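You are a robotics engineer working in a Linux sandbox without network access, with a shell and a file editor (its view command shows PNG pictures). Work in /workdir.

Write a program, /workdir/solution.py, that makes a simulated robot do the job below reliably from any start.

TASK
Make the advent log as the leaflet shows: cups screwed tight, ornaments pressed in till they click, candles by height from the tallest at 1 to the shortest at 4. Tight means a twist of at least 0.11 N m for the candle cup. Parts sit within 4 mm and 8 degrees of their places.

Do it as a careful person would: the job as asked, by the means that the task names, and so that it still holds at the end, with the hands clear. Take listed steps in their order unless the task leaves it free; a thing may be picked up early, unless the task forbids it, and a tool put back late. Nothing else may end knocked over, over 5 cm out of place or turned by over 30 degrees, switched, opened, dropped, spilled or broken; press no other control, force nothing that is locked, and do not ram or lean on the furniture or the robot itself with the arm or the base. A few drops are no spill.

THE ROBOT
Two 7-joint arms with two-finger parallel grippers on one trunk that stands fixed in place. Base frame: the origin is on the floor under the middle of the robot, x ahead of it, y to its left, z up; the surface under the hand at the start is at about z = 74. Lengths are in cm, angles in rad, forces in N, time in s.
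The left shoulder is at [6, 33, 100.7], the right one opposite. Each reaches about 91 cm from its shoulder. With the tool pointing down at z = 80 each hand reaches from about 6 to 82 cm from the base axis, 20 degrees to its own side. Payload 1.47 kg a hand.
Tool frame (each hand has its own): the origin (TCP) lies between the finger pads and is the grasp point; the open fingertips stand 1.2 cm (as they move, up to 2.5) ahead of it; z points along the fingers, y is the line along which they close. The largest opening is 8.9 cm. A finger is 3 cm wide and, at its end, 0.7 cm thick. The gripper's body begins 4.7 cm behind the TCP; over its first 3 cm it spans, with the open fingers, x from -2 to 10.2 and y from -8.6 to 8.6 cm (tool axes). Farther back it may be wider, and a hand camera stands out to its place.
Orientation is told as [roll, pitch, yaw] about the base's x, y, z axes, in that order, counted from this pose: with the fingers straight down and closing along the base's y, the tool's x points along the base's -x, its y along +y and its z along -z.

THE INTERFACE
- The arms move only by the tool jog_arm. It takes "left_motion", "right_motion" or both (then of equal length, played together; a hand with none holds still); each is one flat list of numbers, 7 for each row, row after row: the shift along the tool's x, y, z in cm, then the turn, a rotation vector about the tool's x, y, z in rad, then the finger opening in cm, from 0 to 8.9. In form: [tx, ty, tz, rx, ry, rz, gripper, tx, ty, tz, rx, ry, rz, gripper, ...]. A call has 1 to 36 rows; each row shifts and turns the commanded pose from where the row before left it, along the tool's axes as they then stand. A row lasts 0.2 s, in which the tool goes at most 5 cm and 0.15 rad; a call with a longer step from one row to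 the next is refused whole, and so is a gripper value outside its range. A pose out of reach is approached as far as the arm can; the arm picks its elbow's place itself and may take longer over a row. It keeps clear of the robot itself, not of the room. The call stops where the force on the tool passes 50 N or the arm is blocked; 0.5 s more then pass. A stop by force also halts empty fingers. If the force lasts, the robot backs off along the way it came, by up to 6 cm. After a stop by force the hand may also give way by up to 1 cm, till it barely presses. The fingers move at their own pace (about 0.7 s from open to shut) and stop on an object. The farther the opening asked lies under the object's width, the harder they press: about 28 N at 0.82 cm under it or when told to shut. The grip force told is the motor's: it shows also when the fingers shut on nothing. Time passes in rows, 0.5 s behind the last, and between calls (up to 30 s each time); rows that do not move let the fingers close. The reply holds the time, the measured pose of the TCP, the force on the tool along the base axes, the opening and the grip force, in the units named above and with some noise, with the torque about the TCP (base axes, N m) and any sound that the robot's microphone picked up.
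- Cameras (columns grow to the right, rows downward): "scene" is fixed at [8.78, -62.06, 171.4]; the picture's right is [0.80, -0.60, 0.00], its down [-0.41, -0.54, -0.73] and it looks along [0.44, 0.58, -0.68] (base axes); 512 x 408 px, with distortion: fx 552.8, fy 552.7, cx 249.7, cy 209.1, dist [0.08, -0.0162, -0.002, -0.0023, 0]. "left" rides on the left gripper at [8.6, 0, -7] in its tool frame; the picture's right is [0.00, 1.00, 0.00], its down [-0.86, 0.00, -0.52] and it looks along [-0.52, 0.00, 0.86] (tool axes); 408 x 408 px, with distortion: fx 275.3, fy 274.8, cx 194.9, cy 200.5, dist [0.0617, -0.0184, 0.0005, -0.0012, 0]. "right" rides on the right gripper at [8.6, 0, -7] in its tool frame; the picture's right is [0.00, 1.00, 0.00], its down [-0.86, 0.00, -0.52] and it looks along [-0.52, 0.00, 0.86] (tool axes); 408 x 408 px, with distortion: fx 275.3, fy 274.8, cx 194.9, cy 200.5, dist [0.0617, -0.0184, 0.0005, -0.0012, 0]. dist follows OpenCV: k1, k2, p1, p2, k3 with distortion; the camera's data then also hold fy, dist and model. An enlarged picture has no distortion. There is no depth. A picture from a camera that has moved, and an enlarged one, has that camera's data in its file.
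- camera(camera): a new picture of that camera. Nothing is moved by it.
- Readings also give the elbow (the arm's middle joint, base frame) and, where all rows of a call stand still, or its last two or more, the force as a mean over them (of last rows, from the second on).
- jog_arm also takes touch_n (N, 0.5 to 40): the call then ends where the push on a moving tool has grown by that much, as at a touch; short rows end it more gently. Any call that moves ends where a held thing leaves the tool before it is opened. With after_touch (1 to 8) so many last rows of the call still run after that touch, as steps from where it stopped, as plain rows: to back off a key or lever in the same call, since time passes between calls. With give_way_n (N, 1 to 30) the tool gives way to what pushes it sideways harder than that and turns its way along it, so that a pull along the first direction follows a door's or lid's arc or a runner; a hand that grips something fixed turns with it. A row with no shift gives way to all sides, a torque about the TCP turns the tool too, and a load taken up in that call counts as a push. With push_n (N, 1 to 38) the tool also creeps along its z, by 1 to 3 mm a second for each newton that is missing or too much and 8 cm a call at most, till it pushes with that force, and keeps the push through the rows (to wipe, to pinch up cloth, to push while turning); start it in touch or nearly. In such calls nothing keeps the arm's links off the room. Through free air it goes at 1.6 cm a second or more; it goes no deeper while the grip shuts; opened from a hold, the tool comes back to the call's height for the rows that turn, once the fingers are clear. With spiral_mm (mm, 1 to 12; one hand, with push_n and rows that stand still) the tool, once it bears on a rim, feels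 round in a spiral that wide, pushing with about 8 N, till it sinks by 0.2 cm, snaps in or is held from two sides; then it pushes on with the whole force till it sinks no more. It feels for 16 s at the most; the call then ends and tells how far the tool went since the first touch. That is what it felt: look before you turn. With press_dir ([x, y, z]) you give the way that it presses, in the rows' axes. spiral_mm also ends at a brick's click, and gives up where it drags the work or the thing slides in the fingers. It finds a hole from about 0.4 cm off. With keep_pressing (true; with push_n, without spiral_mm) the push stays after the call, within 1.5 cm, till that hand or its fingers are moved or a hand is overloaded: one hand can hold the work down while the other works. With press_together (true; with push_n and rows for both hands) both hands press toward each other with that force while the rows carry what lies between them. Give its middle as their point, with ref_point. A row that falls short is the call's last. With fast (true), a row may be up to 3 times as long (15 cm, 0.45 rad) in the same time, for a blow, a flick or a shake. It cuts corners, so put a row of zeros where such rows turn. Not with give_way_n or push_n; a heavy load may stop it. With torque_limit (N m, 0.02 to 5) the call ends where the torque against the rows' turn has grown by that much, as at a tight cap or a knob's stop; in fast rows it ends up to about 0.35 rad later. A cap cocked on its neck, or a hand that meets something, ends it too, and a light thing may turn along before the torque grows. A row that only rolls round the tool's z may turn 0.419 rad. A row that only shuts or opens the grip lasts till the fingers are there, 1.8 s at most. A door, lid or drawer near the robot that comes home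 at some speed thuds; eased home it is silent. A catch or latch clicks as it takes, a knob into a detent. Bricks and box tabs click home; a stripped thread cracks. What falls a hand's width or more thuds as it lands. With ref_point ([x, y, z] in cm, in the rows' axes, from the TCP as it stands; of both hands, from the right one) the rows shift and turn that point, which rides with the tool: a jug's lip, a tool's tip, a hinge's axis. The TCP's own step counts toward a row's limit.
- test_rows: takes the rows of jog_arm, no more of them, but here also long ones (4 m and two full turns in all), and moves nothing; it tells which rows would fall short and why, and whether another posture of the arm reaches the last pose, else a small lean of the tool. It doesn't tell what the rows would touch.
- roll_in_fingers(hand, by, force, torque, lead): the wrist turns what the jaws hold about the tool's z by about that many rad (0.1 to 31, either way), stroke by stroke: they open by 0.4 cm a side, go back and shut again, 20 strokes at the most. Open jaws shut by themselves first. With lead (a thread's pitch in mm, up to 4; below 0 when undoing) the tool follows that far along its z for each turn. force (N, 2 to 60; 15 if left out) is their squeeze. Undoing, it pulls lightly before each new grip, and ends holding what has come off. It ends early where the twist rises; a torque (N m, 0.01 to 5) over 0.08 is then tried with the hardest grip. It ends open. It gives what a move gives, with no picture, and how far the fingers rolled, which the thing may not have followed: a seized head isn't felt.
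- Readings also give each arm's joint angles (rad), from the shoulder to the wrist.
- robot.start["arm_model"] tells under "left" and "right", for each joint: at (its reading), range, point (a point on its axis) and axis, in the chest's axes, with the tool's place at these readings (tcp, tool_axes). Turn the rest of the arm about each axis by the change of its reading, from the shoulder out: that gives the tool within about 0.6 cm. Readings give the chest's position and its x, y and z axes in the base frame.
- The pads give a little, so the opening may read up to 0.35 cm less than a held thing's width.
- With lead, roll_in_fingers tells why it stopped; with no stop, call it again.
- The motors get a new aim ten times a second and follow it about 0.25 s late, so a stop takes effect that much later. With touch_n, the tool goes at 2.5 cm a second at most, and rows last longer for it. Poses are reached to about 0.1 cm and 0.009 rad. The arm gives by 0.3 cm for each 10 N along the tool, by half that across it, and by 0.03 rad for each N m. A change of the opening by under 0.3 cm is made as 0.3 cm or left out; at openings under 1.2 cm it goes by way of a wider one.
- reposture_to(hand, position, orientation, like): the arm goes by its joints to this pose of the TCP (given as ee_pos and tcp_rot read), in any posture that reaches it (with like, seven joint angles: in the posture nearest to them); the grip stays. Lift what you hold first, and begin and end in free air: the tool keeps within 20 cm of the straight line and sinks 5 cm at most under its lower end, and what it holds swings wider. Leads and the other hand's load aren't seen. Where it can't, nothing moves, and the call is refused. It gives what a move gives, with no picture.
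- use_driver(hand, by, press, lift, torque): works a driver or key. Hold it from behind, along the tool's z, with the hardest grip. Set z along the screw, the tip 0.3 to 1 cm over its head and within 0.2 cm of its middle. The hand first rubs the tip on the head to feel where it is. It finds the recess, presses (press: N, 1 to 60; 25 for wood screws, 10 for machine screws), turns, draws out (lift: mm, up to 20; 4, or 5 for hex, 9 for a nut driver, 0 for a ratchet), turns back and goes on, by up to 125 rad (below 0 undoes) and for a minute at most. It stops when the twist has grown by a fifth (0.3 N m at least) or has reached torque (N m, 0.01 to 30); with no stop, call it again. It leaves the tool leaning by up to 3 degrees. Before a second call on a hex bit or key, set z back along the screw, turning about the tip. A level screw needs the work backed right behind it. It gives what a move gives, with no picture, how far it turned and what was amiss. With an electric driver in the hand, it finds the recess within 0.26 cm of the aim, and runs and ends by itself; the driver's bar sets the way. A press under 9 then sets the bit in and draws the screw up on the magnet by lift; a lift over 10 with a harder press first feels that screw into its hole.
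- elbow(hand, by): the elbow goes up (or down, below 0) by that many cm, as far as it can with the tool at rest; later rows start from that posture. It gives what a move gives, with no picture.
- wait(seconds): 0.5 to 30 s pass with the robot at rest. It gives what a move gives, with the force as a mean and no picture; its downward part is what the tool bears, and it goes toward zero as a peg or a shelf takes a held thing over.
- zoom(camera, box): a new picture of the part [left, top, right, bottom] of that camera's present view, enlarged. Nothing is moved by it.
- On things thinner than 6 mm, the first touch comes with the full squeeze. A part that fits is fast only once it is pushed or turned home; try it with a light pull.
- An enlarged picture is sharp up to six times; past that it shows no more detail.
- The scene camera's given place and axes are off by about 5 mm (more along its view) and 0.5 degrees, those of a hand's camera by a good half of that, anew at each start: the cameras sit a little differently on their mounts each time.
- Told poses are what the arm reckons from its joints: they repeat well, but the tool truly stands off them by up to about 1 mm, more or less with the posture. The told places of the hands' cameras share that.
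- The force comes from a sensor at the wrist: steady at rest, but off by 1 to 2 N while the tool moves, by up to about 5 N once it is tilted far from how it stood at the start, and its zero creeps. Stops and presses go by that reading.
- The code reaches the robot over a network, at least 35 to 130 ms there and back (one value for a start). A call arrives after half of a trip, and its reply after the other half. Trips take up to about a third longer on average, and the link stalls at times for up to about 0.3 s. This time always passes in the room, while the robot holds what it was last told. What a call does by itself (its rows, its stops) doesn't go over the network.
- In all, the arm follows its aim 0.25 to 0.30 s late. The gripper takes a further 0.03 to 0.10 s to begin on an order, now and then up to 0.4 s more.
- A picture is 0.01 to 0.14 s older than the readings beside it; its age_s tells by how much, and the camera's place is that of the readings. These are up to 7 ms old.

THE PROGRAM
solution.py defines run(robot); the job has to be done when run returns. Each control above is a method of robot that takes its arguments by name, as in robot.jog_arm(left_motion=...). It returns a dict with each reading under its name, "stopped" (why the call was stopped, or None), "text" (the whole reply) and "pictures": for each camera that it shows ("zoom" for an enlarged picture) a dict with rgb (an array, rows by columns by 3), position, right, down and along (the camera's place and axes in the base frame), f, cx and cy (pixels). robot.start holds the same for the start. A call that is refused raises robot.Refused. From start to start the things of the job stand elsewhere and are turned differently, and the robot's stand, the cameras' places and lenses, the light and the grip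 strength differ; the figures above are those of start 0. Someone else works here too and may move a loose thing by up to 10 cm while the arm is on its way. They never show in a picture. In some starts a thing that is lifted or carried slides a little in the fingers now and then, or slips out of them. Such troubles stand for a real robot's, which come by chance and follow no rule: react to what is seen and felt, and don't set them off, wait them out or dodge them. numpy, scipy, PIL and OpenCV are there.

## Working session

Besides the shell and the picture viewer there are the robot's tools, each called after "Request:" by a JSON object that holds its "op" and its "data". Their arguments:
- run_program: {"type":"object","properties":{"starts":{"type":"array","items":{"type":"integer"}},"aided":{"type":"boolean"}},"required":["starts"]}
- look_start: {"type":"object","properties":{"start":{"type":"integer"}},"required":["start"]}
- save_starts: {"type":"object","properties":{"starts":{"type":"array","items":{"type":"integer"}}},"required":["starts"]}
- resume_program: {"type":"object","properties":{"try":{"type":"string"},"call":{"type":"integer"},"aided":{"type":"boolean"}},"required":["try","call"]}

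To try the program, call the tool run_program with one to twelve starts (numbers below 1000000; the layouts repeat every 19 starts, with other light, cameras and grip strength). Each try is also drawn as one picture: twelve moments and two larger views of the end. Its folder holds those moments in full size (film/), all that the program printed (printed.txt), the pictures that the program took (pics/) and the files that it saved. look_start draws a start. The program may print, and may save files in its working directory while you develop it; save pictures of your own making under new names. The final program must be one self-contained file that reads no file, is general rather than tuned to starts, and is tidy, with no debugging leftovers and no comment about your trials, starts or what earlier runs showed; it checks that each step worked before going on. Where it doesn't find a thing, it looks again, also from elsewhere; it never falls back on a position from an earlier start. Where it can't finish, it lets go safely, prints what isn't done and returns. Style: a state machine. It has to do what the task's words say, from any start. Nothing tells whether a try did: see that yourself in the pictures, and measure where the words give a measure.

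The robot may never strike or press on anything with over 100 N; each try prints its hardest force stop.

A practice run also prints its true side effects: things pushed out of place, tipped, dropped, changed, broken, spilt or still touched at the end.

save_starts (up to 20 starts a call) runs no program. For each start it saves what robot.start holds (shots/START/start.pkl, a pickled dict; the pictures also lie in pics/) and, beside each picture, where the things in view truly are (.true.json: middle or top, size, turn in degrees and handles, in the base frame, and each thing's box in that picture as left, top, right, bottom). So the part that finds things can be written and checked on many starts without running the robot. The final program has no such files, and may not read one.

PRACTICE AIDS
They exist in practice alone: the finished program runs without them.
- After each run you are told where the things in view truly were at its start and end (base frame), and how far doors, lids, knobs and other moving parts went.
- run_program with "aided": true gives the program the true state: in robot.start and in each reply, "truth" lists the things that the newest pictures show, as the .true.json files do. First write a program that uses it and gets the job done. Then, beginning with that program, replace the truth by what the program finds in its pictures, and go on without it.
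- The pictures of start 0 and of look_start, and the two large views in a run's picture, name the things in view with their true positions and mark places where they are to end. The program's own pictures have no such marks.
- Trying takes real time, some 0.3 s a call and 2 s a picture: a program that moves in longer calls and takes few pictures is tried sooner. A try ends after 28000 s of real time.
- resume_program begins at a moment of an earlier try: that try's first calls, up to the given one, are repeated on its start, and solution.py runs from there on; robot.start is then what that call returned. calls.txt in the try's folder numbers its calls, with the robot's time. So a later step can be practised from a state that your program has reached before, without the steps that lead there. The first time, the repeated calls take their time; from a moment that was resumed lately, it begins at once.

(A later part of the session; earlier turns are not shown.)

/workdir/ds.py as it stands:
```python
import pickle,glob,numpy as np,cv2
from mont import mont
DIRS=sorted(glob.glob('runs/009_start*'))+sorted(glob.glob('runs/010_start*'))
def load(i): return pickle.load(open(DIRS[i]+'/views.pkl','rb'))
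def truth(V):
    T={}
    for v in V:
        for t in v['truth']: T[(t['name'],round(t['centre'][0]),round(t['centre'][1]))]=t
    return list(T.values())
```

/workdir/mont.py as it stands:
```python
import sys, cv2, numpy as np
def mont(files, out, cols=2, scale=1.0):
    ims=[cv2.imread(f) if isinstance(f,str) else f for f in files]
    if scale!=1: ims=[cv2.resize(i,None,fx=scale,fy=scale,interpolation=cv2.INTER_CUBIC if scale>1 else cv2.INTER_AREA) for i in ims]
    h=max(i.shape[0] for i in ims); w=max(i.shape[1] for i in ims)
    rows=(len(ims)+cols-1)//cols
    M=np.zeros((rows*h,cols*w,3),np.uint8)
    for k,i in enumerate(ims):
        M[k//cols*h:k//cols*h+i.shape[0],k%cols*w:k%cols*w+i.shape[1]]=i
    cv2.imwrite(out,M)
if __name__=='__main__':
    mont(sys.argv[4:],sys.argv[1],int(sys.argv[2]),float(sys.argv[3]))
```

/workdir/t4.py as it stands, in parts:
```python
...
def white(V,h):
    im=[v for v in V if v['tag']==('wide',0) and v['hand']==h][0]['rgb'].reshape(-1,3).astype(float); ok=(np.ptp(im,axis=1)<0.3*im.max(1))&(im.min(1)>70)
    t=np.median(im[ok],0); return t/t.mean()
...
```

View /workdir/v/a.png

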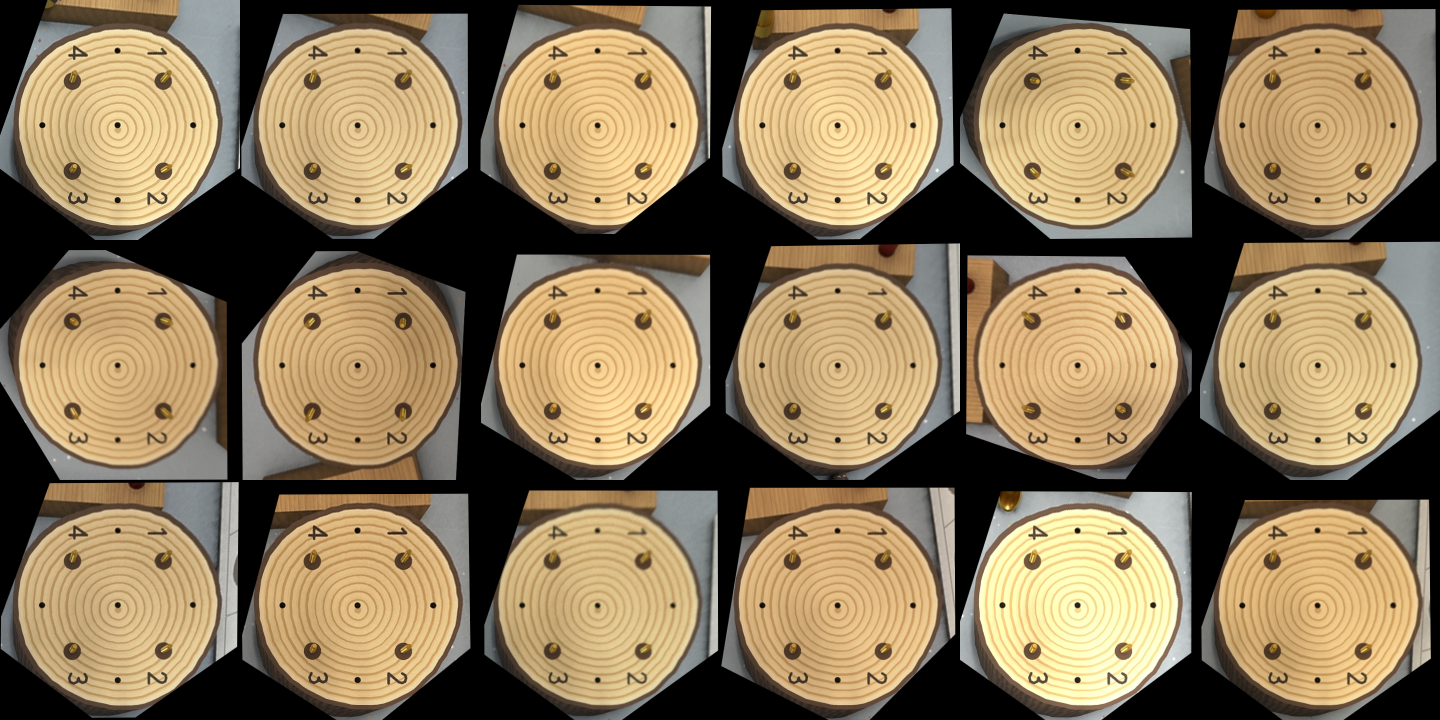

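View /workdir/v/b.png

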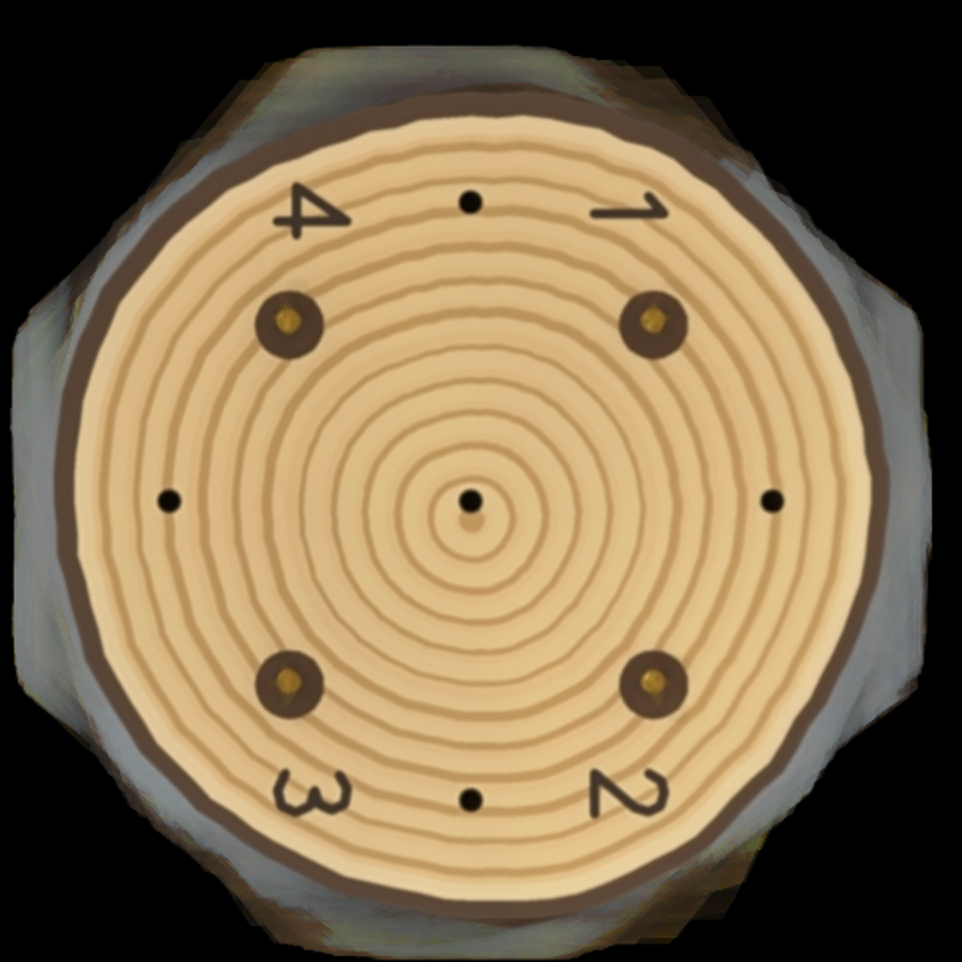

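```bash
cd /workdir
cat > src/a_head.py <<'E'
"""Builds the advent log that the leaflet shows, with two arms and their hand cameras.

The job is a state machine (class Job, at the end). Lengths are in cm, angles in rad, forces in N.
"""
import itertools
import math
from dataclasses import dataclass, field

import cv2
import numpy as np
from scipy.optimize import least_squares
from scipy.spatial.transform import Rotation

cv2.setNumThreads(1)

HANDS = ('left', 'right')
SIDE = {'left': 1, 'right': -1}
UP = np.array([0.0, 0.0, 1.0])

TABLE = 74.0
WORK_AREA = np.array([[28.0, -56.0], [90.0, 56.0]])
BOARD_SIZE = np.array([18.0, 20.0, 1.6])
SHEET_WIDTH, SHEET_LENGTH, SHEET_LEAN, STAND_DEPTH = 42.0, 29.7, math.radians(27), 19.3

# The log's own frame lies in its top face; x points to the hole between the numbers 1 and 2.
LOG_RADIUS, LOG_HEIGHT, STUD_HEIGHT, PEG_LENGTH = 10.8, 4.5, 0.8, 1.1
STUDS = [(4.7, 4.7), (4.7, -4.7), (-4.7, -4.7), (-4.7, 4.7)]
HOLES = {'cone': [(7.78, 0.0), (-7.78, 0.0)], 'toadstool': [(0.0, 7.78), (0.0, -7.78)], 'star': [(0.0, 0.0)]}
DIGITS = [
    [(3.16, 7.49), (5.05, 7.49), (4.59, 7.93)],
    [(4.59, -7.02), (4.97, -7.2), (5.08, -7.59), (4.95, -7.95), (4.53, -8.06), (4.17, -7.88), (3.16, -7.02),
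     (3.16, -8.16)],
    [(-4.77, -7.02), (-5.03, -7.38), (-5.03, -7.8), (-4.74, -8.11), (-4.35, -8.11), (-4.09, -7.9), (-4.02, -7.54),
     (-3.91, -7.9), (-3.6, -8.06), (-3.29, -7.88), (-3.16, -7.46), (-3.34, -7.1)],
    [(-5.05, 7.25), (-3.19, 7.25), (-4.51, 8.19), (-4.51, 6.87)],
]


# ---------------------------------------------------------------- geometry

def unit(v):
    return v / np.maximum(np.linalg.norm(v, axis=-1, keepdims=True), 1e-9)


def turn(rotvec):
    return Rotation.from_rotvec(rotvec).as_matrix()


def rotvec_of(matrix):
    return Rotation.from_matrix(matrix).as_rotvec()


def angle_between(a, b):
    return np.arccos(np.clip(np.sum(a * b, axis=-1), -1, 1))


def leaning(tilt, heading, spin=0.0):
    """Axes whose z leans by tilt from the vertical toward heading."""
    return Rotation.from_euler('ZYZ', [heading, tilt, spin]).as_matrix()


def grid(*axes):
    return np.stack(np.meshgrid(*axes, indexing='ij'), -1).reshape(-1, len(axes))


def span(half, step):
    return np.arange(-round(half / step), round(half / step) + 1) * step


def ramp(x, zero, one):
    return np.clip((x - zero) / (one - zero), 0, 1)


@dataclass
class Pose:
    p: np.ndarray
    R: np.ndarray

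    def __matmul__(self, other):
        return Pose(self.p + self.R @ other.p, self.R @ other.R)

    def __call__(self, points):
        return np.asarray(points, float) @ self.R.T + self.p

    @property
    def axis(self):
        return self.R[:, 2]

    def inverse(self):
        return Pose(-self.R.T @ self.p, self.R.T)

    def shifted(self, by):
        return Pose(self.p + by, self.R)

    def turned(self, rotvec, about):
        R = turn(rotvec)
        return Pose(about + R @ (self.p - about), R @ self.R)


def flat(x, y, z, yaw=0.0):
    return Pose(np.array([x, y, z], float), turn(UP * yaw))


def yaw_of(pose):
    return math.atan2(pose.R[1, 0], pose.R[0, 0])


@dataclass
class Solid:
    """A box (three half sizes) or a cylinder along z (radius, half length)."""
    pose: Pose
    half: tuple

    def distance(self, points):
        local = (points - self.pose.p) @ self.pose.R
        if len(self.half) == 2:
            local = np.stack([np.hypot(local[..., 0], local[..., 1]), local[..., 2]], -1)
        out = np.abs(local) - self.half
        return np.linalg.norm(np.maximum(out, 0), axis=-1) + np.minimum(out.max(-1), 0)

    def moved(self, pose):
        return Solid(pose @ self.pose, self.half)


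def rod(z0, z1, radius):
    return Solid(flat(0, 0, (z0 + z1) / 2), (radius, (z1 - z0) / 2))


def lathe(*profile):
    """Corners of a round body from (height, radius) pairs."""
    a = np.linspace(0, 2 * np.pi, 24, endpoint=False)
    return np.vstack([np.c_[r * np.cos(a), r * np.sin(a), np.full(24, z)] for z, r in profile])
E
cat > src/b_parts.py <<'E'


# ---------------------------------------------------------------- the parts

@dataclass(eq=False)
class Kind:
    """A part's shape. Its z runs from its foot to its head."""
    name: str
    colour: str
    pieces: list        # (colour, corners of a convex piece)
    solids: list        # what the hand has to keep clear of
    body: float         # height of the middle of what shows its colour
    lying: float        # tilt at which it rests on its side

    @property
    def family(self):
        return self.name.split()[-1]

    @property
    def corners(self):
        return np.vstack([corners for _, corners in self.pieces])

    @property
    def length(self):
        return self.corners[:, 2].max()


def star_points(middle, outer, inner, thickness):
    for k in range(5):
        a = (k + np.array([0, -0.5, 0, 0.5])) * 2 * np.pi / 5
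        r = np.array([0, inner, outer, inner])
        yield 'brass', np.vstack([np.c_[r * np.sin(a), np.full(4, y), middle + r * np.cos(a)]
                                  for y in (-thickness / 2, thickness / 2)])


def candle(name, height):
    return Kind(name + ' candle', 'red', [('red', lathe((0, 1.0), (height - 1.0, 1.0), (height - 0.6, 0.3)))],
                [rod(0, height - 0.2, 1.0)], height / 2, math.pi / 2)


PEG = ('peg', lathe((0, 0.22), (0.1, 0.28), (PEG_LENGTH, 0.28)))
CUP = Kind('cup', 'brass',
           [('brass', lathe((0, 1.42), (0.8, 1.42))), ('brass', lathe((0.8, 1.3), (2.3, 1.3))),
            ('brass', lathe((2.3, 1.3), (2.7, 1.5), (2.8, 1.5)))],
           [rod(0, 2.8, 1.5)], 1.4, math.radians(86))
CONE = Kind('cone', 'brown',
            [PEG, ('brown', lathe((1.1, 0.8), (1.6, 1.3), (2.3, 1.45), (3.2, 1.35), (4.4, 0.95), (5.5, 0.35)))],
            [rod(0, 1.1, 0.3), rod(1.1, 4.0, 1.45), rod(4.0, 5.5, 1.0)], 3.0, math.radians(105))
TOADSTOOL = Kind('toadstool', 'red',
                 [PEG, ('pale', lathe((1.1, 0.7), (3.0, 0.7))),
                  ('red', lathe((3.0, 1.65), (3.3, 1.65), (3.9, 1.4), (4.4, 0.9), (4.7, 0.2)))],
                 [rod(0, 1.1, 0.3), rod(1.1, 3.0, 0.7), rod(3.0, 4.0, 1.65), rod(4.0, 4.7, 1.2)], 3.7,
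                 math.radians(99))
STAR = Kind('star', 'brass',
            [PEG, ('brass', lathe((1.1, 0.8), (2.2, 0.8))), ('brass', lathe((2.2, 0.3), (7.5, 0.3))),
             *star_points(8.3, 2.6, 1.2, 0.8)],
            [rod(0, 7.5, 0.3), rod(1.1, 2.2, 0.8), Solid(Pose(8.3 * UP, turn([np.pi / 2, 0, 0])), (2.5, 0.4))],
            8.3, math.radians(93))
CANDLES = [candle('tallest', 12.5), candle('tall', 10.0), candle('short', 7.5), candle('shortest', 5.0)]
KIT = [CUP] * 4 + [CONE] * 2 + [TOADSTOOL] * 2 + [STAR] + CANDLES


@dataclass(eq=False)
class Part:
    kind: Kind
    pose: Pose
    views: list = field(default_factory=list)

    @property
    def middle(self):
        return self.pose(UP * self.kind.body)

    @property
    def tilt(self):
        return angle_between(self.pose.axis, UP)

    @property
    def solids(self):
        return [solid.moved(self.pose) for solid in self.kind.solids]
E
cat > src/c_view.py <<'E'


# ---------------------------------------------------------------- pictures

@dataclass
class Camera:
    """What is learnt about one camera: its colour cast and how it sits on its mount."""
    white: np.ndarray = None
    mount: Pose = field(default_factory=lambda: flat(0, 0, 0))

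    def balance(self, pictures):
        """Takes the table, the greyest large surface, as white."""
        pixels = np.vstack([rgb[::4, ::4].reshape(-1, 3) for rgb in pictures]).astype(np.float32)
        grey = (np.ptp(pixels, axis=1) < 0.3 * pixels.max(1)) & (pixels.min(1) > 70)
        table = np.median(pixels[grey], 0)
        self.white = table / table.mean()


def colour_maps(rgb, white):
    """How much each pixel looks like each material, from 0 to 1."""
    r, g, b = cv2.split(cv2.GaussianBlur(rgb.astype(np.float32), (0, 0), 0.8) / white)
    yellow, orange = (g - b) / (r + 8), (r - g) / (r + 8)
    glint = ramp(orange, 0.1, 0.06) * ramp(yellow, 0.14, 0.2)
    brass = np.maximum(ramp(yellow, 0.29, 0.37), glint)
    red = ramp(orange, 0.38, 0.52) * ramp(yellow, 0.25, 0.15)
    brown = ramp(r - 150 * orange, 110, 85) * ramp(orange, 0.09, 0.17) * ramp(yellow, 0.2, 0.15) * (1 - red)
    wood = ramp(yellow, 0.11, 0.17) * ramp(r, 60, 90) * (1 - brass) * (1 - brown)
    pale = ramp(r - b, 6, 16) * ramp(yellow, 0.17, 0.11) * ramp(r, 95, 125) * ramp(orange, 0.2, 0.12)
    black = ramp(r, 65, 45) * ramp(orange, 0.17, 0.09)
    return {'brass': brass, 'red': red, 'brown': brown, 'wood': wood, 'pale': pale, 'black': black}


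class View:
    """An undistorted picture, with the place it was taken from."""

    def __init__(self, picture, camera, robot_balls):
        u, _, vt = np.linalg.svd(np.array([picture['right'], picture['down'], picture['along']]).T)
        self.told = Pose(np.array(picture['position'], float), u @ vt)
        self.camera = camera
        self.rgb = np.ascontiguousarray(picture['rgb'])
        self.size = np.array(self.rgb.shape[1::-1])
        self.f, self.centre = picture['f'], np.array([picture['cx'], picture['cy']])
        self.robot_balls = robot_balls
        self.evidence = {}

    @property
    def pose(self):
        return self.told @ self.camera.mount

    def project(self, points, pose=None):
        pose = pose or self.pose
        local = (points - pose.p) @ pose.R
        return local[..., :2] / np.maximum(local[..., 2:], 0.5) * self.f + self.centre

    def scale(self, point):
        """Pixels for each cm at that point."""
        pose = self.pose
        return self.f / max((point - pose.p) @ pose.axis, 0.5)

    def shows(self, point, margin=0.0):
        uv, rim = self.project(point), margin * self.scale(point)
        return (point - self.pose.p) @ self.pose.axis > 3 and np.all((uv > -rim) & (uv < self.size + rim))

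    def sample(self, image, uv):
        """The image at these pixels (any array of pairs), zero outside it."""
        uv = np.asarray(uv, np.float32)
        rows = uv.reshape(-1, uv.shape[-2], 2)
        return cv2.remap(image, rows, None, cv2.INTER_LINEAR).reshape(uv.shape[:-1] + image.shape[2:])

    def on_plane(self, image, plane, half, step):
        """The image as it lies in the x-y plane of a pose, rows along y and columns along x."""
        pose = self.pose
        half = np.round(np.broadcast_to(half, 2) / step).astype(int)
        corner = plane([-half[0] * step, -half[1] * step, 0])
        lens = np.array([[self.f, 0, self.centre[0]], [0, self.f, self.centre[1]], [0, 0, 1]])
        matrix = lens @ pose.R.T @ np.c_[plane.R[:, :2] * step, corner - pose.p]
        out = cv2.warpPerspective(image, matrix, tuple(2 * half + 1), flags=cv2.INTER_LINEAR | cv2.WARP_INVERSE_MAP)
        x, y = np.arange(2 * half[0] + 1), np.arange(2 * half[1] + 1)[:, None]
        out[matrix[2, 0] * x + matrix[2, 1] * y + matrix[2, 2] < 1] = 0
        return out

    def paint(self, mask, corners, value=1, grow=0):
        hull = cv2.convexHull(np.clip(self.project(corners), -5000, 5000).astype(np.float32))
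        hull = np.round(hull * 16).astype(np.int32)
        cv2.fillConvexPoly(mask, hull, value, shift=4)
        if grow:
            cv2.polylines(mask, [hull], True, value, 2 * grow, shift=4)

    def blank(self):
        return np.zeros(self.rgb.shape[:2], np.uint8)

    def robot_mask(self):
        """Where the robot may be in the picture."""
        mask, pose = self.blank(), self.pose
        for ball in self.robot_balls:
            if (ball[:3] - pose.p) @ pose.axis > ball[3] + 1:
                centre = self.project(ball[:3], pose)
                radius = (ball[3] + 0.1) * self.scale(ball[:3]) / (unit(ball[:3] - pose.p) @ pose.axis)
                if np.abs(centre).max() < 20000:
                    cv2.circle(mask, (int(centre[0]), int(centre[1])), int(radius), 1, -1)
        return mask

    def colours(self):
        return colour_maps(self.rgb, self.camera.white)
E
cat > src/d_scene.py <<'E'


# ---------------------------------------------------------------- finding the log, the boards and the leaflet

MARK_STEP = 0.05
LOG_MARKS = [np.array([hole]) for holes in HOLES.values() for hole in holes] + [np.array(d) for d in DIGITS]


def draw_marks(marks, middle, half, step, yaw=0.0):
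    """A picture of holes and digits as they lie on the log, round that middle."""
    n = round(half / step)
    image = np.zeros((2 * n + 1, 2 * n + 1), np.uint8)
    for mark in marks:
        points = np.round((((mark - middle) @ turn(UP * yaw)[:2, :2].T) / step + n) * 16).astype(np.int32)
        if len(mark) == 1:
            cv2.circle(image, points[0].tolist(), round(0.3 / step * 16), 255, -1, cv2.LINE_AA, 4)
        else:
            cv2.polylines(image, [points], False, 255, max(1, round(0.2 / step)), cv2.LINE_AA, 4)
    return cv2.GaussianBlur(image.astype(np.float32) / 255, (0, 0), 1.2)


def dark_marks(view, plane, half, step):
    """Small dark things on a bright ground, as they lie in that plane."""
    image = view.on_plane(view.rgb[..., 0].astype(np.float32), plane, half, step)
    n = round(0.5 / step) * 2 + 1
    ground = cv2.morphologyEx(image, cv2.MORPH_CLOSE, np.ones((n, n), np.uint8))
    return ramp(1 - image / (ground + 1), 0.2, 0.7) * ramp(ground, 70, 110)


def area_plane(z):
    return flat(*WORK_AREA.mean(0), z), np.ptp(WORK_AREA, axis=0) / 2


def area_point(index, step):
    """x and y of a (row, column) in a picture of the work area."""
    return WORK_AREA[0] + np.array(index)[::-1] * step


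def gather(views, images, z, step):
    """The mean of what the views show over the work area at height z."""
    plane, half = area_plane(z)
    total = sum(view.on_plane(image, plane, half, step) for view, image in zip(views, images))
    return total[..., :-1] / (total[..., -1:] + 0.5)


def peak(image):
    return np.unravel_index(np.argmax(image), image.shape)


def wood_and_bark(view):
    maps, seen = view.colours(), 1 - view.robot_mask().astype(np.float32)
    return np.dstack([maps['wood'], np.maximum(maps['brown'], maps['black']), np.ones_like(seen)]) * seen[..., None]


def find_log(views, height, yaw=None):
    """The log's rough pose: a wooden disc in a ring of bark, turned as its holes and digits tell."""
    step = 0.5
    seen = gather(views, map(wood_and_bark, views), height, step)
    r = np.hypot(*np.meshgrid(span(12, step), span(12, step)))
    disc, ring = (r < LOG_RADIUS - 1).astype(np.float32), (abs(r - LOG_RADIUS + 0.2) < 0.4).astype(np.float32)
    score = (cv2.filter2D(seen[..., 0], -1, disc / disc.sum(), borderType=cv2.BORDER_CONSTANT)
             + cv2.filter2D(seen[..., 1] - seen[..., 0], -1, ring / ring.sum(), borderType=cv2.BORDER_CONSTANT))
    if score.max() < 0.5:
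        return None
    plane, step = flat(*area_point(peak(score), step), height), 0.1
    turns = np.radians(np.arange(0, 360, 3)) if yaw is None else yaw + np.radians(span(75, 3))
    patterns = [draw_marks(LOG_MARKS, 0, 9.8, step, a) for a in turns]
    inside = np.hypot(*np.meshgrid(span(11.3, step), span(11.3, step))) < LOG_RADIUS - 0.8
    marks = sorted((dark_marks(view, plane, 11.3, step) * inside for view in views if view.shows(plane.p, 5)),
                   key=np.sum)[-6:]
    seen = cv2.GaussianBlur(np.mean(marks, 0), (0, 0), 1.5)
    fits = np.array([cv2.matchTemplate(seen, pattern, cv2.TM_CCOEFF_NORMED) for pattern in patterns])
    k, row, column = peak(fits)
    return flat(*(plane.p[:2] + np.array([column, row]) * step - 1.5), height, turns[k])


def sight_marks(view, log, reach):
    """(place on the log, pixel) of each hole and digit seen within reach of where it should be."""
    found = []
    for mark in LOG_MARKS:
        middle = (mark.min(0) + mark.max(0)) / 2
        plane, half = log @ flat(*middle, 0), 0.6 if len(mark) == 1 else 1.25
        if not view.shows(plane.p, -half):
            continue
        fit = cv2.matchTemplate(dark_marks(view, plane, half + reach, MARK_STEP),
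                                draw_marks([mark], middle, half, MARK_STEP), cv2.TM_CCOEFF_NORMED)
        row, column = peak(fit)
        if fit[row, column] < 0.8 or not (0 < row < len(fit) - 1 and 0 < column < len(fit) - 1):
            continue
        shift = [k + (c - a) / (2 * (2 * b - a - c) + 1e-9) for k, (a, b, c) in
                 ((column, fit[row, column - 1:column + 2]), (row, fit[row - 1:row + 2, column]))]
        found.append((np.append(middle, 0), view.project(plane([*(np.array(shift) * MARK_STEP - reach), 0]))))
    return found


def fit_log(views, log, cameras=()):
    """The log's exact pose and how many sightings agree; given cameras, their mounts are fitted too."""
    def unpack(x):
        mounts = {id(c): Pose(m[:3], turn(m[3:])) for c, m in zip(cameras, x[4:].reshape(-1, 6))}
        return flat(*x[:4]), mounts

    def misses(x):
        pose, mounts = unpack(x)
        return np.vstack([(view.project(pose(places), view.told @ mounts.get(id(view.camera), view.camera.mount))
                           - pixels) / (view.scale(log.p) * 0.02 + 0.2) for view, places, pixels in sightings])

    x = np.r_[log.p, yaw_of(log), np.zeros(6 * len(cameras))]
    start, doubt = x.copy(), np.r_[5, 5, 0.1 if cameras else 1e-3, 1, np.tile([0.3] * 3 + [0.005] * 3, len(cameras))]
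    for reach in (1.2, 0.4):
        sightings = [(view, *map(np.array, zip(*found))) for view in views if (found := sight_marks(view, log, reach))]
        if not sightings:
            return log, 0
        x = least_squares(lambda x: np.r_[misses(x).ravel(), (x - start) / doubt], x, x_scale=doubt, loss='soft_l1').x
        log, mounts = unpack(x)
        for camera in cameras:
            camera.mount = mounts[id(camera)]
    return log, int(np.sum(np.linalg.norm(misses(x), axis=1) < 4))
E
cat > dev.py <<'E'
import sys,glob,pickle,time
exec(''.join(open(f).read() for f in sorted(glob.glob('/workdir/src/*.py'))))
from ds import load,truth,mont
np.set_printoptions(precision=3,suppress=True,linewidth=170)
def dataset(i):
    V=load(i); cams={h:Camera() for h in HANDS}
    for h in HANDS: cams[h].balance([v['rgb'] for v in V if v['hand']==h and v['tag']==('wide',0)])
    out=[]
    for v in V:
        balls=np.zeros((0,4))
        if 'hand_balls' in globals():
            b=hand_balls(v['w']); T=tool_pose(v['pos'],v['rot']); balls=np.c_[T(b[:,:3]),b[:,3]]
        w=View(v,cams[v['hand']],balls); w.tag=v['tag']; w.hand=v['hand']; w.raw=v; out.append(w)
    return out,cams,truth(V)
E
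cat > t6.py <<'E'
from dev import *
for i in range(19):
    W,cams,T=dataset(i); L=[t for t in T if 'slice' in t['name']][0]
    t0=time.time()
    log=find_log([w for w in W if w.tag in(('wide',0),('wide',1))],78.5); t1=time.time()
    e0=np.r_[log.p[:2]-L['centre'][:2],(np.degrees(yaw_of(log))-L['yaw']-90+180)%360-180]
    log=find_log([w for w in W if w.tag[0]=='log'],78.5)
    log,n=fit_log([w for w in W if w.tag[0] in('log','tile')],log,list(cams.values()))
    print(i,e0,np.r_[log.p[:2]-L['centre'][:2],log.p[2],(np.degrees(yaw_of(log))-L['yaw']-90+180)%360-180],n,[c.mount.p for c in cams.values()],'%.1f %.1f'%(t1-t0,time.time()-t1))
E
python3 t6.py
```

```text
0 [ 0.  -0.1  1. ] [ 0.016  0.008 78.49  -0.072] 48 [array([0.048, 0.172, 0.384]), array([-0.037,  0.343, -0.655])] 0.2 0.4
1 [0.1 0.3 0. ] [ 0.022  0.023 78.567  0.047] 59 [array([0.239, 0.054, 0.282]), array([ 0.145, -0.132,  0.458])] 0.2 0.3
2 [0.2 0.  2. ] [-0.06  -0.088 78.594  0.375] 61 [array([-0.177,  0.082, -0.24 ]), array([0.481, 0.209, 0.439])] 0.2 0.4
3 [0.1 0.1 1. ] [ 0.028  0.003 78.492 -0.435] 59 [array([-0.074,  0.024,  0.184]), array([-0.106,  0.11 ,  0.15 ])] 0.2 0.4
4 [0.1 0.  0. ] [ 0.035 -0.058 78.507 -0.531] 62 [array([-0.15 , -0.012,  0.246]), array([-0.   , -0.204, -0.258])] 0.2 0.4
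5 [-0.1 -0.2 -1. ] [-0.004  0.057 78.519 -0.363] 61 [array([-0.024, -0.173,  0.465]), array([-0.116,  0.16 ,  0.2  ])] 0.2 0.4
6 [-0.2  0.2  0. ] [-0.018 -0.015 78.579 -0.094] 55 [array([0.27 , 0.13 , 0.846]), array([-0.356, -0.347, -0.267])] 0.2 0.4
7 [ 0.  -0.1 -1. ] [ 0.143  0.023 78.431 -0.538] 57 [array([ 0.23 , -0.049, -0.08 ]), array([-0.187, -0.089,  0.315])] 0.2 0.4
8 [0.1 0.3 1. ] [ 0.108  0.024 78.491  0.073] 61 [array([-0.147,  0.195,  0.406]), array([-0.069, -0.183,  0.089])] 0.2 0.4
9 [ 0.1 -0.2 -2. ] [-0.064 -0.002 78.605 -0.529] 60 [array([-0.325,  0.038,  0.274]), array([-0.277,  0.455, -0.12 ])] 0.2 0.4
10 [ 0.   0.4 -1. ] [ 0.002  0.038 78.486  0.389] 58 [array([-0.086,  0.287,  0.342]), array([ 0.07 , -0.168,  0.696])] 0.2 0.4
11 [0.1 0.1 0. ] [-0.023  0.004 78.508 -0.352] 61 [array([-0.202, -0.088, -0.078]), array([ 0.029,  0.064, -1.099])] 0.2 0.4
12 [ 0.4 -0.7  1. ] [-0.044 -0.013 78.522  0.26 ] 62 [array([-0.018,  0.194,  0.299]), array([0.196, 0.105, 0.076])] 0.2 0.4
13 [ 0.2  0.4 -1. ] [-0.017  0.04  78.864 -0.504] 60 [array([-0.284,  0.524, -0.201]), array([ 0.039,  0.184, -0.037])] 0.2 0.4
14 [ 0.1 -0.2 -1. ] [-0.114  0.012 78.67   0.036] 58 [array([-0.256,  0.237,  0.562]), array([-0.215,  0.238, -0.08 ])] 0.2 0.4
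15 [ 0.2 -0.5 -1. ] [ 0.087 -0.121 78.541 -0.265] 65 [array([0.083, 0.014, 0.765]), array([-0.104,  0.12 , -0.175])] 0.2 0.4
16 [0.2 0.  0. ] [ 0.05   0.034 78.56   0.02 ] 60 [array([ 0.155,  0.001, -0.243]), array([-0.077, -0.286, -0.488])] 0.2 0.4
17 [-0.3  0.2 -2. ] [-0.009  0.115 78.487 -0.495] 54 [array([ 0.03 , -0.052, -0.099]), array([-0.363, -0.231, -0.329])] 0.3 0.4
18 [-0.4 -0.7 -1. ] [ 0.077 -0.005 78.521 -0.571] 61 [array([ 0.186, -0.344,  0.775]), array([-0.127, -0.032,  0.324])] 0.2 0.4
```

```bash
cd /workdir; cat > t6.py <<'E'
from dev import *
for i in (13,14,9,3):
    W,cams,T=dataset(i); L=[t for t in T if 'slice' in t['name']][0]
    log=find_log([w for w in W if w.tag[0]=='log'],78.5)
    vs=[w for w in W if w.tag[0] in('log','tile')]
    log,n=fit_log(vs,log,list(cams.values()))
    print(i,log.p,[rotvec_of(c.mount.R) for c in cams.values()])
    for w in vs:
        f=sight_marks(w,log,.4)
        if f:
            P,U=map(np.array,zip(*f)); r=(w.project(log(P))-U)/w.scale(log.p)
            print('  ',w.hand,w.tag,len(f),r.mean(0),r.std(0),w.raw['age_s'])
E
python3 t6.py
```

```text
13 [64.783  3.84  78.864] [array([0.003, 0.   , 0.002]), array([0.005, 0.002, 0.   ])]
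   left ('tile', 0) 5 [ 0.021 -0.004] [0.024 0.011] 0.031
   right ('tile', 0) 4 [-0.023  0.006] [0.01  0.014] 0.027
   right ('log', 0) 9 [-0.012  0.001] [0.018 0.016] 0.031
   right ('log', 1) 9 [ 0.017 -0.014] [0.022 0.02 ] 0.044
   right ('tile', 1) 7 [0.01  0.012] [0.012 0.027] 0.023
   left ('log', 0) 9 [0.014 0.   ] [0.017 0.006] 0.023
   left ('log', 1) 9 [-0.017 -0.005] [0.003 0.019] 0.022
   left ('tile', 1) 8 [-0.004  0.007] [0.01  0.018] 0.038
14 [61.486  8.512 78.67 ] [array([ 0.004, -0.005, -0.   ]), array([ 0.   , -0.   , -0.001])]
   left ('tile', 0) 7 [0.    0.011] [0.012 0.008] 0.024
   right ('log', 0) 9 [-0.008 -0.035] [0.01  0.023] 0.023
   right ('log', 1) 9 [0.014 0.036] [0.015 0.015] 0.015
   right ('tile', 1) 6 [-0.004 -0.005] [0.01  0.023] 0.044
   left ('log', 0) 9 [0.004 0.016] [0.018 0.009] 0.041
   left ('log', 1) 9 [-0.001 -0.022] [0.006 0.016] 0.016
   left ('tile', 1) 2 [-0.003 -0.012] [0.003 0.007] 0.038
   left ('tile', 1) 7 [-0.002 -0.004] [0.01  0.016] 0.045
9 [65.236  4.998 78.605] [array([-0.001, -0.001, -0.004]), array([-0.001, -0.003, -0.004])]
   left ('tile', 0) 6 [-0.008  0.   ] [0.02  0.009] 0.035
   right ('tile', 0) 4 [0.014 0.011] [0.031 0.017] 0.044
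   right ('log', 0) 9 [0.013 0.021] [0.017 0.018] 0.036
   right ('log', 1) 9 [-0.019 -0.019] [0.015 0.007] 0.03
   right ('tile', 1) 6 [ 0.002 -0.002] [0.01  0.018] 0.024
   left ('log', 0) 9 [-0.008 -0.022] [0.019 0.006] 0.032
   left ('log', 1) 9 [0.005 0.028] [0.01  0.015] 0.032
   left ('tile', 1) 8 [ 0.009 -0.001] [0.017 0.015] 0.03
3 [59.028 -5.797 78.492] [array([-0.008,  0.002,  0.002]), array([ 0.002,  0.005, -0.002])]
   left ('tile', 0) 2 [-0.075 -0.004] [0.018 0.012] 0.022
   right ('tile', 0) 6 [ 0.032 -0.01 ] [0.019 0.015] 0.016
   right ('log', 0) 9 [ 0.017 -0.001] [0.016 0.014] 0.018
   right ('log', 1) 9 [-0.02  -0.001] [0.021 0.012] 0.032
   right ('tile', 1) 7 [-0.016  0.006] [0.018 0.022] 0.037
   right ('tile', 1) 2 [-0.034  0.015] [0.007 0.001] 0.014
   left ('log', 0) 9 [-0.033 -0.002] [0.018 0.014] 0.018
   left ('log', 1) 9 [ 0.038 -0.003] [0.025 0.019] 0.036
   left ('tile', 1) 5 [0.018 0.006] [0.021 0.018] 0.032
```

```bash
cd /workdir; python3 - <<'E'
import re
s=open('src/d_scene.py').read()
s=s.replace("def find_log(views, height, yaw=None):","def find_log(views, yaw=None):").replace("map(wood_and_bark, views), height, step","map(wood_and_bark, views), LOG_TOP, step").replace("step), height), 0.1","step), LOG_TOP), 0.1").replace("- 1.5), height, turns","- 1.5), LOG_TOP, turns")
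s=s.replace("x[4:].reshape","x[3:].reshape").replace("return flat(*x[:4]), mounts","return flat(x[0], x[1], LOG_TOP, x[2]), mounts")
s=s.replace("x = np.r_[log.p, yaw_of(log)","x = np.r_[log.p[:2], yaw_of(log)").replace("np.r_[5, 5, 0.1 if cameras else 1e-3, 1, np.tile","np.r_[5, 5, 1, np.tile").replace("* 0.02 + 0.2)","* 0.03 + 0.2)")
s+='''

def find_shape(seen, step, weight, half, yaws):
    """Where a flat shape fits best in a picture of the work area: (score, x, y, yaw).

    weight(x, y) is positive where the shape should show and negative where it should not."""
    def kernel(yaw, x, y):
        c, s = math.cos(yaw), math.sin(yaw)
        k = weight(c * x + s * y, c * y - s * x)
        return (k / np.abs(k).sum()).astype(np.float32)

    coarse, (x, y) = cv2.resize(cv2.blur(seen, (3, 3))[::3, ::3], None, fx=1, fy=1), np.meshgrid(*[span(half, 3 * step)] * 2)
    fits = np.array([cv2.filter2D(coarse, -1, kernel(yaw, x, y), borderType=cv2.BORDER_CONSTANT) for yaw in yaws])
    k, *index = peak(fits)
    x, y = np.meshgrid(*[span(half, step)] * 2)
    patch = cv2.getRectSubPix(cv2.copyMakeBorder(seen, *[len(x)] * 4, cv2.BORDER_CONSTANT), (len(x) + 8,) * 2,
                              (3 * int(index[1]) + len(x), 3 * int(index[0]) + len(x)))
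    yaws = yaws[k] + np.radians(span(3, 0.5))
    fits = np.array([cv2.matchTemplate(patch, kernel(yaw, x, y), cv2.TM_CCORR) for yaw in yaws])
    k, *shift = peak(fits)
    return fits.max(), *area_point(3 * np.array(index) + shift - 4, step), yaws[k]


def log_corners(log):
    return log(lathe((-LOG_HEIGHT, LOG_RADIUS + 0.2), (0, LOG_RADIUS + 0.2)))


def surface_evidence(view, log):
    """For board and for paper: +1 where it shows, -1 where the ground shows, 0 where something hides it."""
    maps, hidden = view.colours(), view.robot_mask()
    view.paint(hidden, log_corners(log))
    seen = (1 - hidden) * np.clip(1 - maps['brass'] - maps['red'] - maps['black'], 0, 1)
    bright = ramp(view.rgb[..., 0] / np.float32(np.median(view.rgb[::4, ::4, 0]) + 1), 0.65, 0.85)
    return np.dstack([2 * maps['wood'] * bright - 1, 2 * maps['pale'] - 1, np.ones_like(seen)]) * seen[..., None]


def find_furniture(views, log):
    """The boards and the leaflet's stand, each as a pose on the table."""
    def board_weight(x, y):
        out = np.maximum(abs(x) - BOARD_SIZE[0] / 2, abs(y) - BOARD_SIZE[1] / 2)
        return np.clip(-out / 0.2, -1, 1) * ramp(abs(out), 2.0, 1.0)

    def sheet_weight(x, y):
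        out = np.maximum(-x, abs(y) - SHEET_WIDTH / 2)
        return np.clip(-out / 0.2, -1, 1) * ramp(out, 3.0, 2.0) * (abs(x) < 1.3)

    step, boards = 0.15, []
    evidence = [surface_evidence(view, log) for view in views]
    wood = gather(views, evidence, TABLE + BOARD_SIZE[2], step)[..., 0].copy()
    for _ in range(2):
        score, x, y, yaw = find_shape(wood, step, board_weight, 16, np.radians(np.arange(0, 180, 4)))
        if score > 0.25:
            boards.append(flat(x, y, TABLE, yaw))
            corners = boards[-1](np.array([[-1, -1, 0], [1, -1, 0], [1, 1, 0], [-1, 1, 0]]) * BOARD_SIZE / 2)
            cv2.fillConvexPoly(wood, np.round((corners[:, :2] - WORK_AREA[0]) / step).astype(np.int32), -1)
    paper = gather(views, evidence, TABLE, step)[..., 1].copy()
    score, x, y, yaw = find_shape(paper, step, sheet_weight, 25, np.radians(span(12, 2)))
    print(score)
    return boards, flat(x, y, TABLE, yaw) if score > 0.15 else None
'''
s=s.replace("coarse, (x, y) = cv2.resize(cv2.blur(seen, (3, 3))[::3, ::3], None, fx=1, fy=1), np.meshgrid","coarse, (x, y) = cv2.blur(seen, (3, 3))[::3, ::3].copy(), np.meshgrid")
open('src/d_scene.py','w').write(s)
s=open('src/a_head.py').read()
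s=s.replace("STUDS = [","LOG_TOP = TABLE + LOG_HEIGHT\nSTUDS = [")
open('src/a_head.py','w').write(s)
E
cat > src/f_arm.py <<'E'


# ---------------------------------------------------------------- the robot's body

FINGERS_DOWN = np.diag([-1.0, 1.0, -1.0])
OPEN = 8.9
PAD_HALF, PAD_THICKNESS = 1.5, 0.7
CAMERA_ON_TOOL = Pose(np.array([8.6, 0, -7.0]), np.array([[0, -0.855, -0.5186], [1, 0, 0], [0, -0.5186, 0.855]]))


def tool_pose(position, angles):
    return Pose(np.array(position, float), Rotation.from_euler('xyz', angles).as_matrix() @ FINGERS_DOWN)


def fingertip(width):
    """How far the fingertips stand ahead of the TCP at this opening."""
    return math.sqrt(4.2 ** 2 - (width / 2 - 1.4) ** 2) - 1.7


def pad_balls(width):
    """The finger pads as balls (x, y, z, radius) in the tool's frame."""
    tip, y = fingertip(width), width / 2
    balls = [(x, y + dy, tip, 0) for x in (-PAD_HALF, -0.5, 0.5, PAD_HALF) for dy in (0, PAD_THICKNESS)]
    balls += [(x, y + 0.35, tip - back, 0.4) for x in (-1.15, -0.4, 0.4, 1.15) for back in (0.6, 1.5, 2.6, 3.8)]
    balls += [(x, y + 0.8, tip - back, 0.6) for x in (-0.4, 0.4) for back in (1.3, 2.4, 3.5, 4.7)]
    return np.vstack([balls, np.array(balls) * [1, -1, 1, 1]])


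def body_balls(width):
    """The gripper behind its pads, with its camera."""
    finger = np.array([0, width / 2 + 0.6, fingertip(width) - 5.0, 1.1])
    knuckle = np.array([0, np.interp(width, [0, 3, 5, OPEN], [4.3, 5.6, 6.4, 7.7]),
                        np.interp(width, [0, 3, 5, OPEN], [-4.3, -4.8, -5.4, -6.9]), 1.1])
    balls = np.vstack([np.linspace(finger, knuckle, 4), np.linspace(knuckle, [0, 4.2, -9.5, 1.3], 4)[1:],
                       [(0, 3.2, -6.8, 2.1), (0, 2.3, -9.8, 3.2), (0, 1.6, -13, 3.8)]])
    return np.vstack([balls, balls * [1, -1, 1, 1], [(0, 0, -6.8, 2.1), (0, 0, -17, 4.2), (-4.0, 0, -10, 2.7),
                                                     (9.2, 0, -8.2, 2.1), (6.8, 0, -10, 1.3), (4.8, 0, -11.3, 1.3)]])


def hand_balls(width):
    return np.vstack([pad_balls(width), body_balls(width)])
E
cat > t7.py <<'E'
from dev import *
for i in range(19):
    W,cams,T=dataset(i); L=[t for t in T if 'slice' in t['name']][0]
    log=find_log([w for w in W if w.tag[0]=='log'])
    log,n=fit_log([w for w in W if w.tag[0] in('log','tile')],log,list(cams.values()))
    t0=time.time()
    B,S=find_furniture([w for w in W if w.tag[0]=='wide'],log)
    s=''
    for b in B:
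        t=min((t for t in T if 'board' in t['name']),key=lambda t:np.linalg.norm(b.p-t['centre'])); s+=str(np.r_[b.p[:2]-t['centre'][:2],(np.degrees(yaw_of(b))-t['yaw']+90)%180-90])
    for t in T:
        if 'leaf' in t['name'] and S: s+=' leaf '+str(np.r_[S([9.65,0,0])[:2]-t['centre'][:2],np.degrees(yaw_of(S))-t['yaw']-90])
    print(i,log.p[:2]-L['centre'][:2],s,'%.1f'%(time.time()-t0))
ims=[]
for w in W:
    if w.tag[0]=='wide':
        im=w.rgb[...,::-1].copy(); m=w.robot_mask()>0; im[m]=im[m]//2+np.uint8([0,0,100]); ims.append(im)
mont(ims[:2],'v/a.png',2,1.5)
E
python3 t7.py
```

```text
0.8168583
0 [0.018 0.004] [ 0.15 -0.15  0.  ][ 0.1 -0.1  0.5] leaf [ 0.399 -0.168  0.   ] 0.4
0.79289985
1 [0.032 0.024] [-0.05 -0.   -0.5 ][0.   0.05 0.  ] leaf [ 0.349 -0.282  0.   ] 0.4
0.8062935
2 [-0.044 -0.088] [ 0.05 -0.25 -0.5 ][ 0.1 -0.2  0. ] leaf [ 0.2 -0.3  0. ] 0.4
0.78062135
3 [0.027 0.004] [0.15 0.05 0.  ][0.05 0.05 0.  ] leaf [ 0.349 -0.282  0.   ] 0.4
0.79043275
4 [ 0.036 -0.058] [ 0.15 -0.05  0.  ][ 0.05 -0.05 -0.5 ] leaf [ 0.291 -0.179  0.5  ] 0.4
0.78576016
5 [-0.002  0.056] [0.05 0.   0.  ][0.2 0.  0. ] leaf [0.25 0.1  0.  ] 0.4
0.7952941
6 [-0.004 -0.013] [-0.1  -0.05  0.  ][ 0.  -0.1  0. ] leaf [0.399 0.082 0.   ] 0.4
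0.7364104
7 [0.134 0.024] [ 0.2 -0.1  0. ][ 0.2 -0.1  0. ] 0.4
0.7563338
8 [0.106 0.022] [ 0.15  0.05 -0.5 ][ 0.15 -0.05  0.  ] leaf [ 0.399 -0.068  0.   ] 0.4
0.7964254
9 [-0.047 -0.003] [0.   0.05 0.  ][-0.1 -0.1  0. ] leaf [ 0.232 -0.311  0.5  ] 0.4
0.7796764
10 [0.    0.038] [0.15 0.05 0.  ][ 0.05 -0.    0.5 ] leaf [ 0.249 -0.018  0.   ] 0.4
0.8135413
11 [-0.021  0.004] [-0.15 -0.05 -0.5 ][-0.05 -0.05 -0.5 ] leaf [ 0.147 -0.053  0.5  ] 0.4
0.8033278
12 [-0.041 -0.015] [ 0.05 -0.1   0.  ][0.05 0.   0.  ] leaf [ 0.2  -0.35  0.  ] 0.4
0.8023915
13 [0.042 0.043] [ 0.   -0.05  0.  ][ 0.05 -0.05  0.5 ] leaf [0.25  0.066 0.5  ] 0.4
0.7969329
14 [-0.085  0.01 ] [ 0.   -0.15  0.  ][ 0.05 -0.05  0.  ] leaf [0.149 0.082 0.   ] 0.4
0.79561734
15 [ 0.092 -0.12 ] [ 0.2  -0.15  0.  ][ 0.15 -0.2  -0.5 ] leaf [ 0.3   -0.484 -0.5  ] 0.4
0.7601435
16 [0.058 0.034] [ 0.1  -0.05  0.  ][0.2  0.05 0.  ] leaf [ 0.341 -0.429  0.5  ] 0.4
0.7808204
17 [-0.01  0.11] [0.  0.1 0. ][ 0. -0.  0.] leaf [0.349 0.032 0.   ] 0.4
0.73432934
18 [ 0.08  -0.006] [ 0.2  -0.05  0.  ][0.2 0.  0. ] leaf [ 0.3 -0.   0. ] 0.4
```

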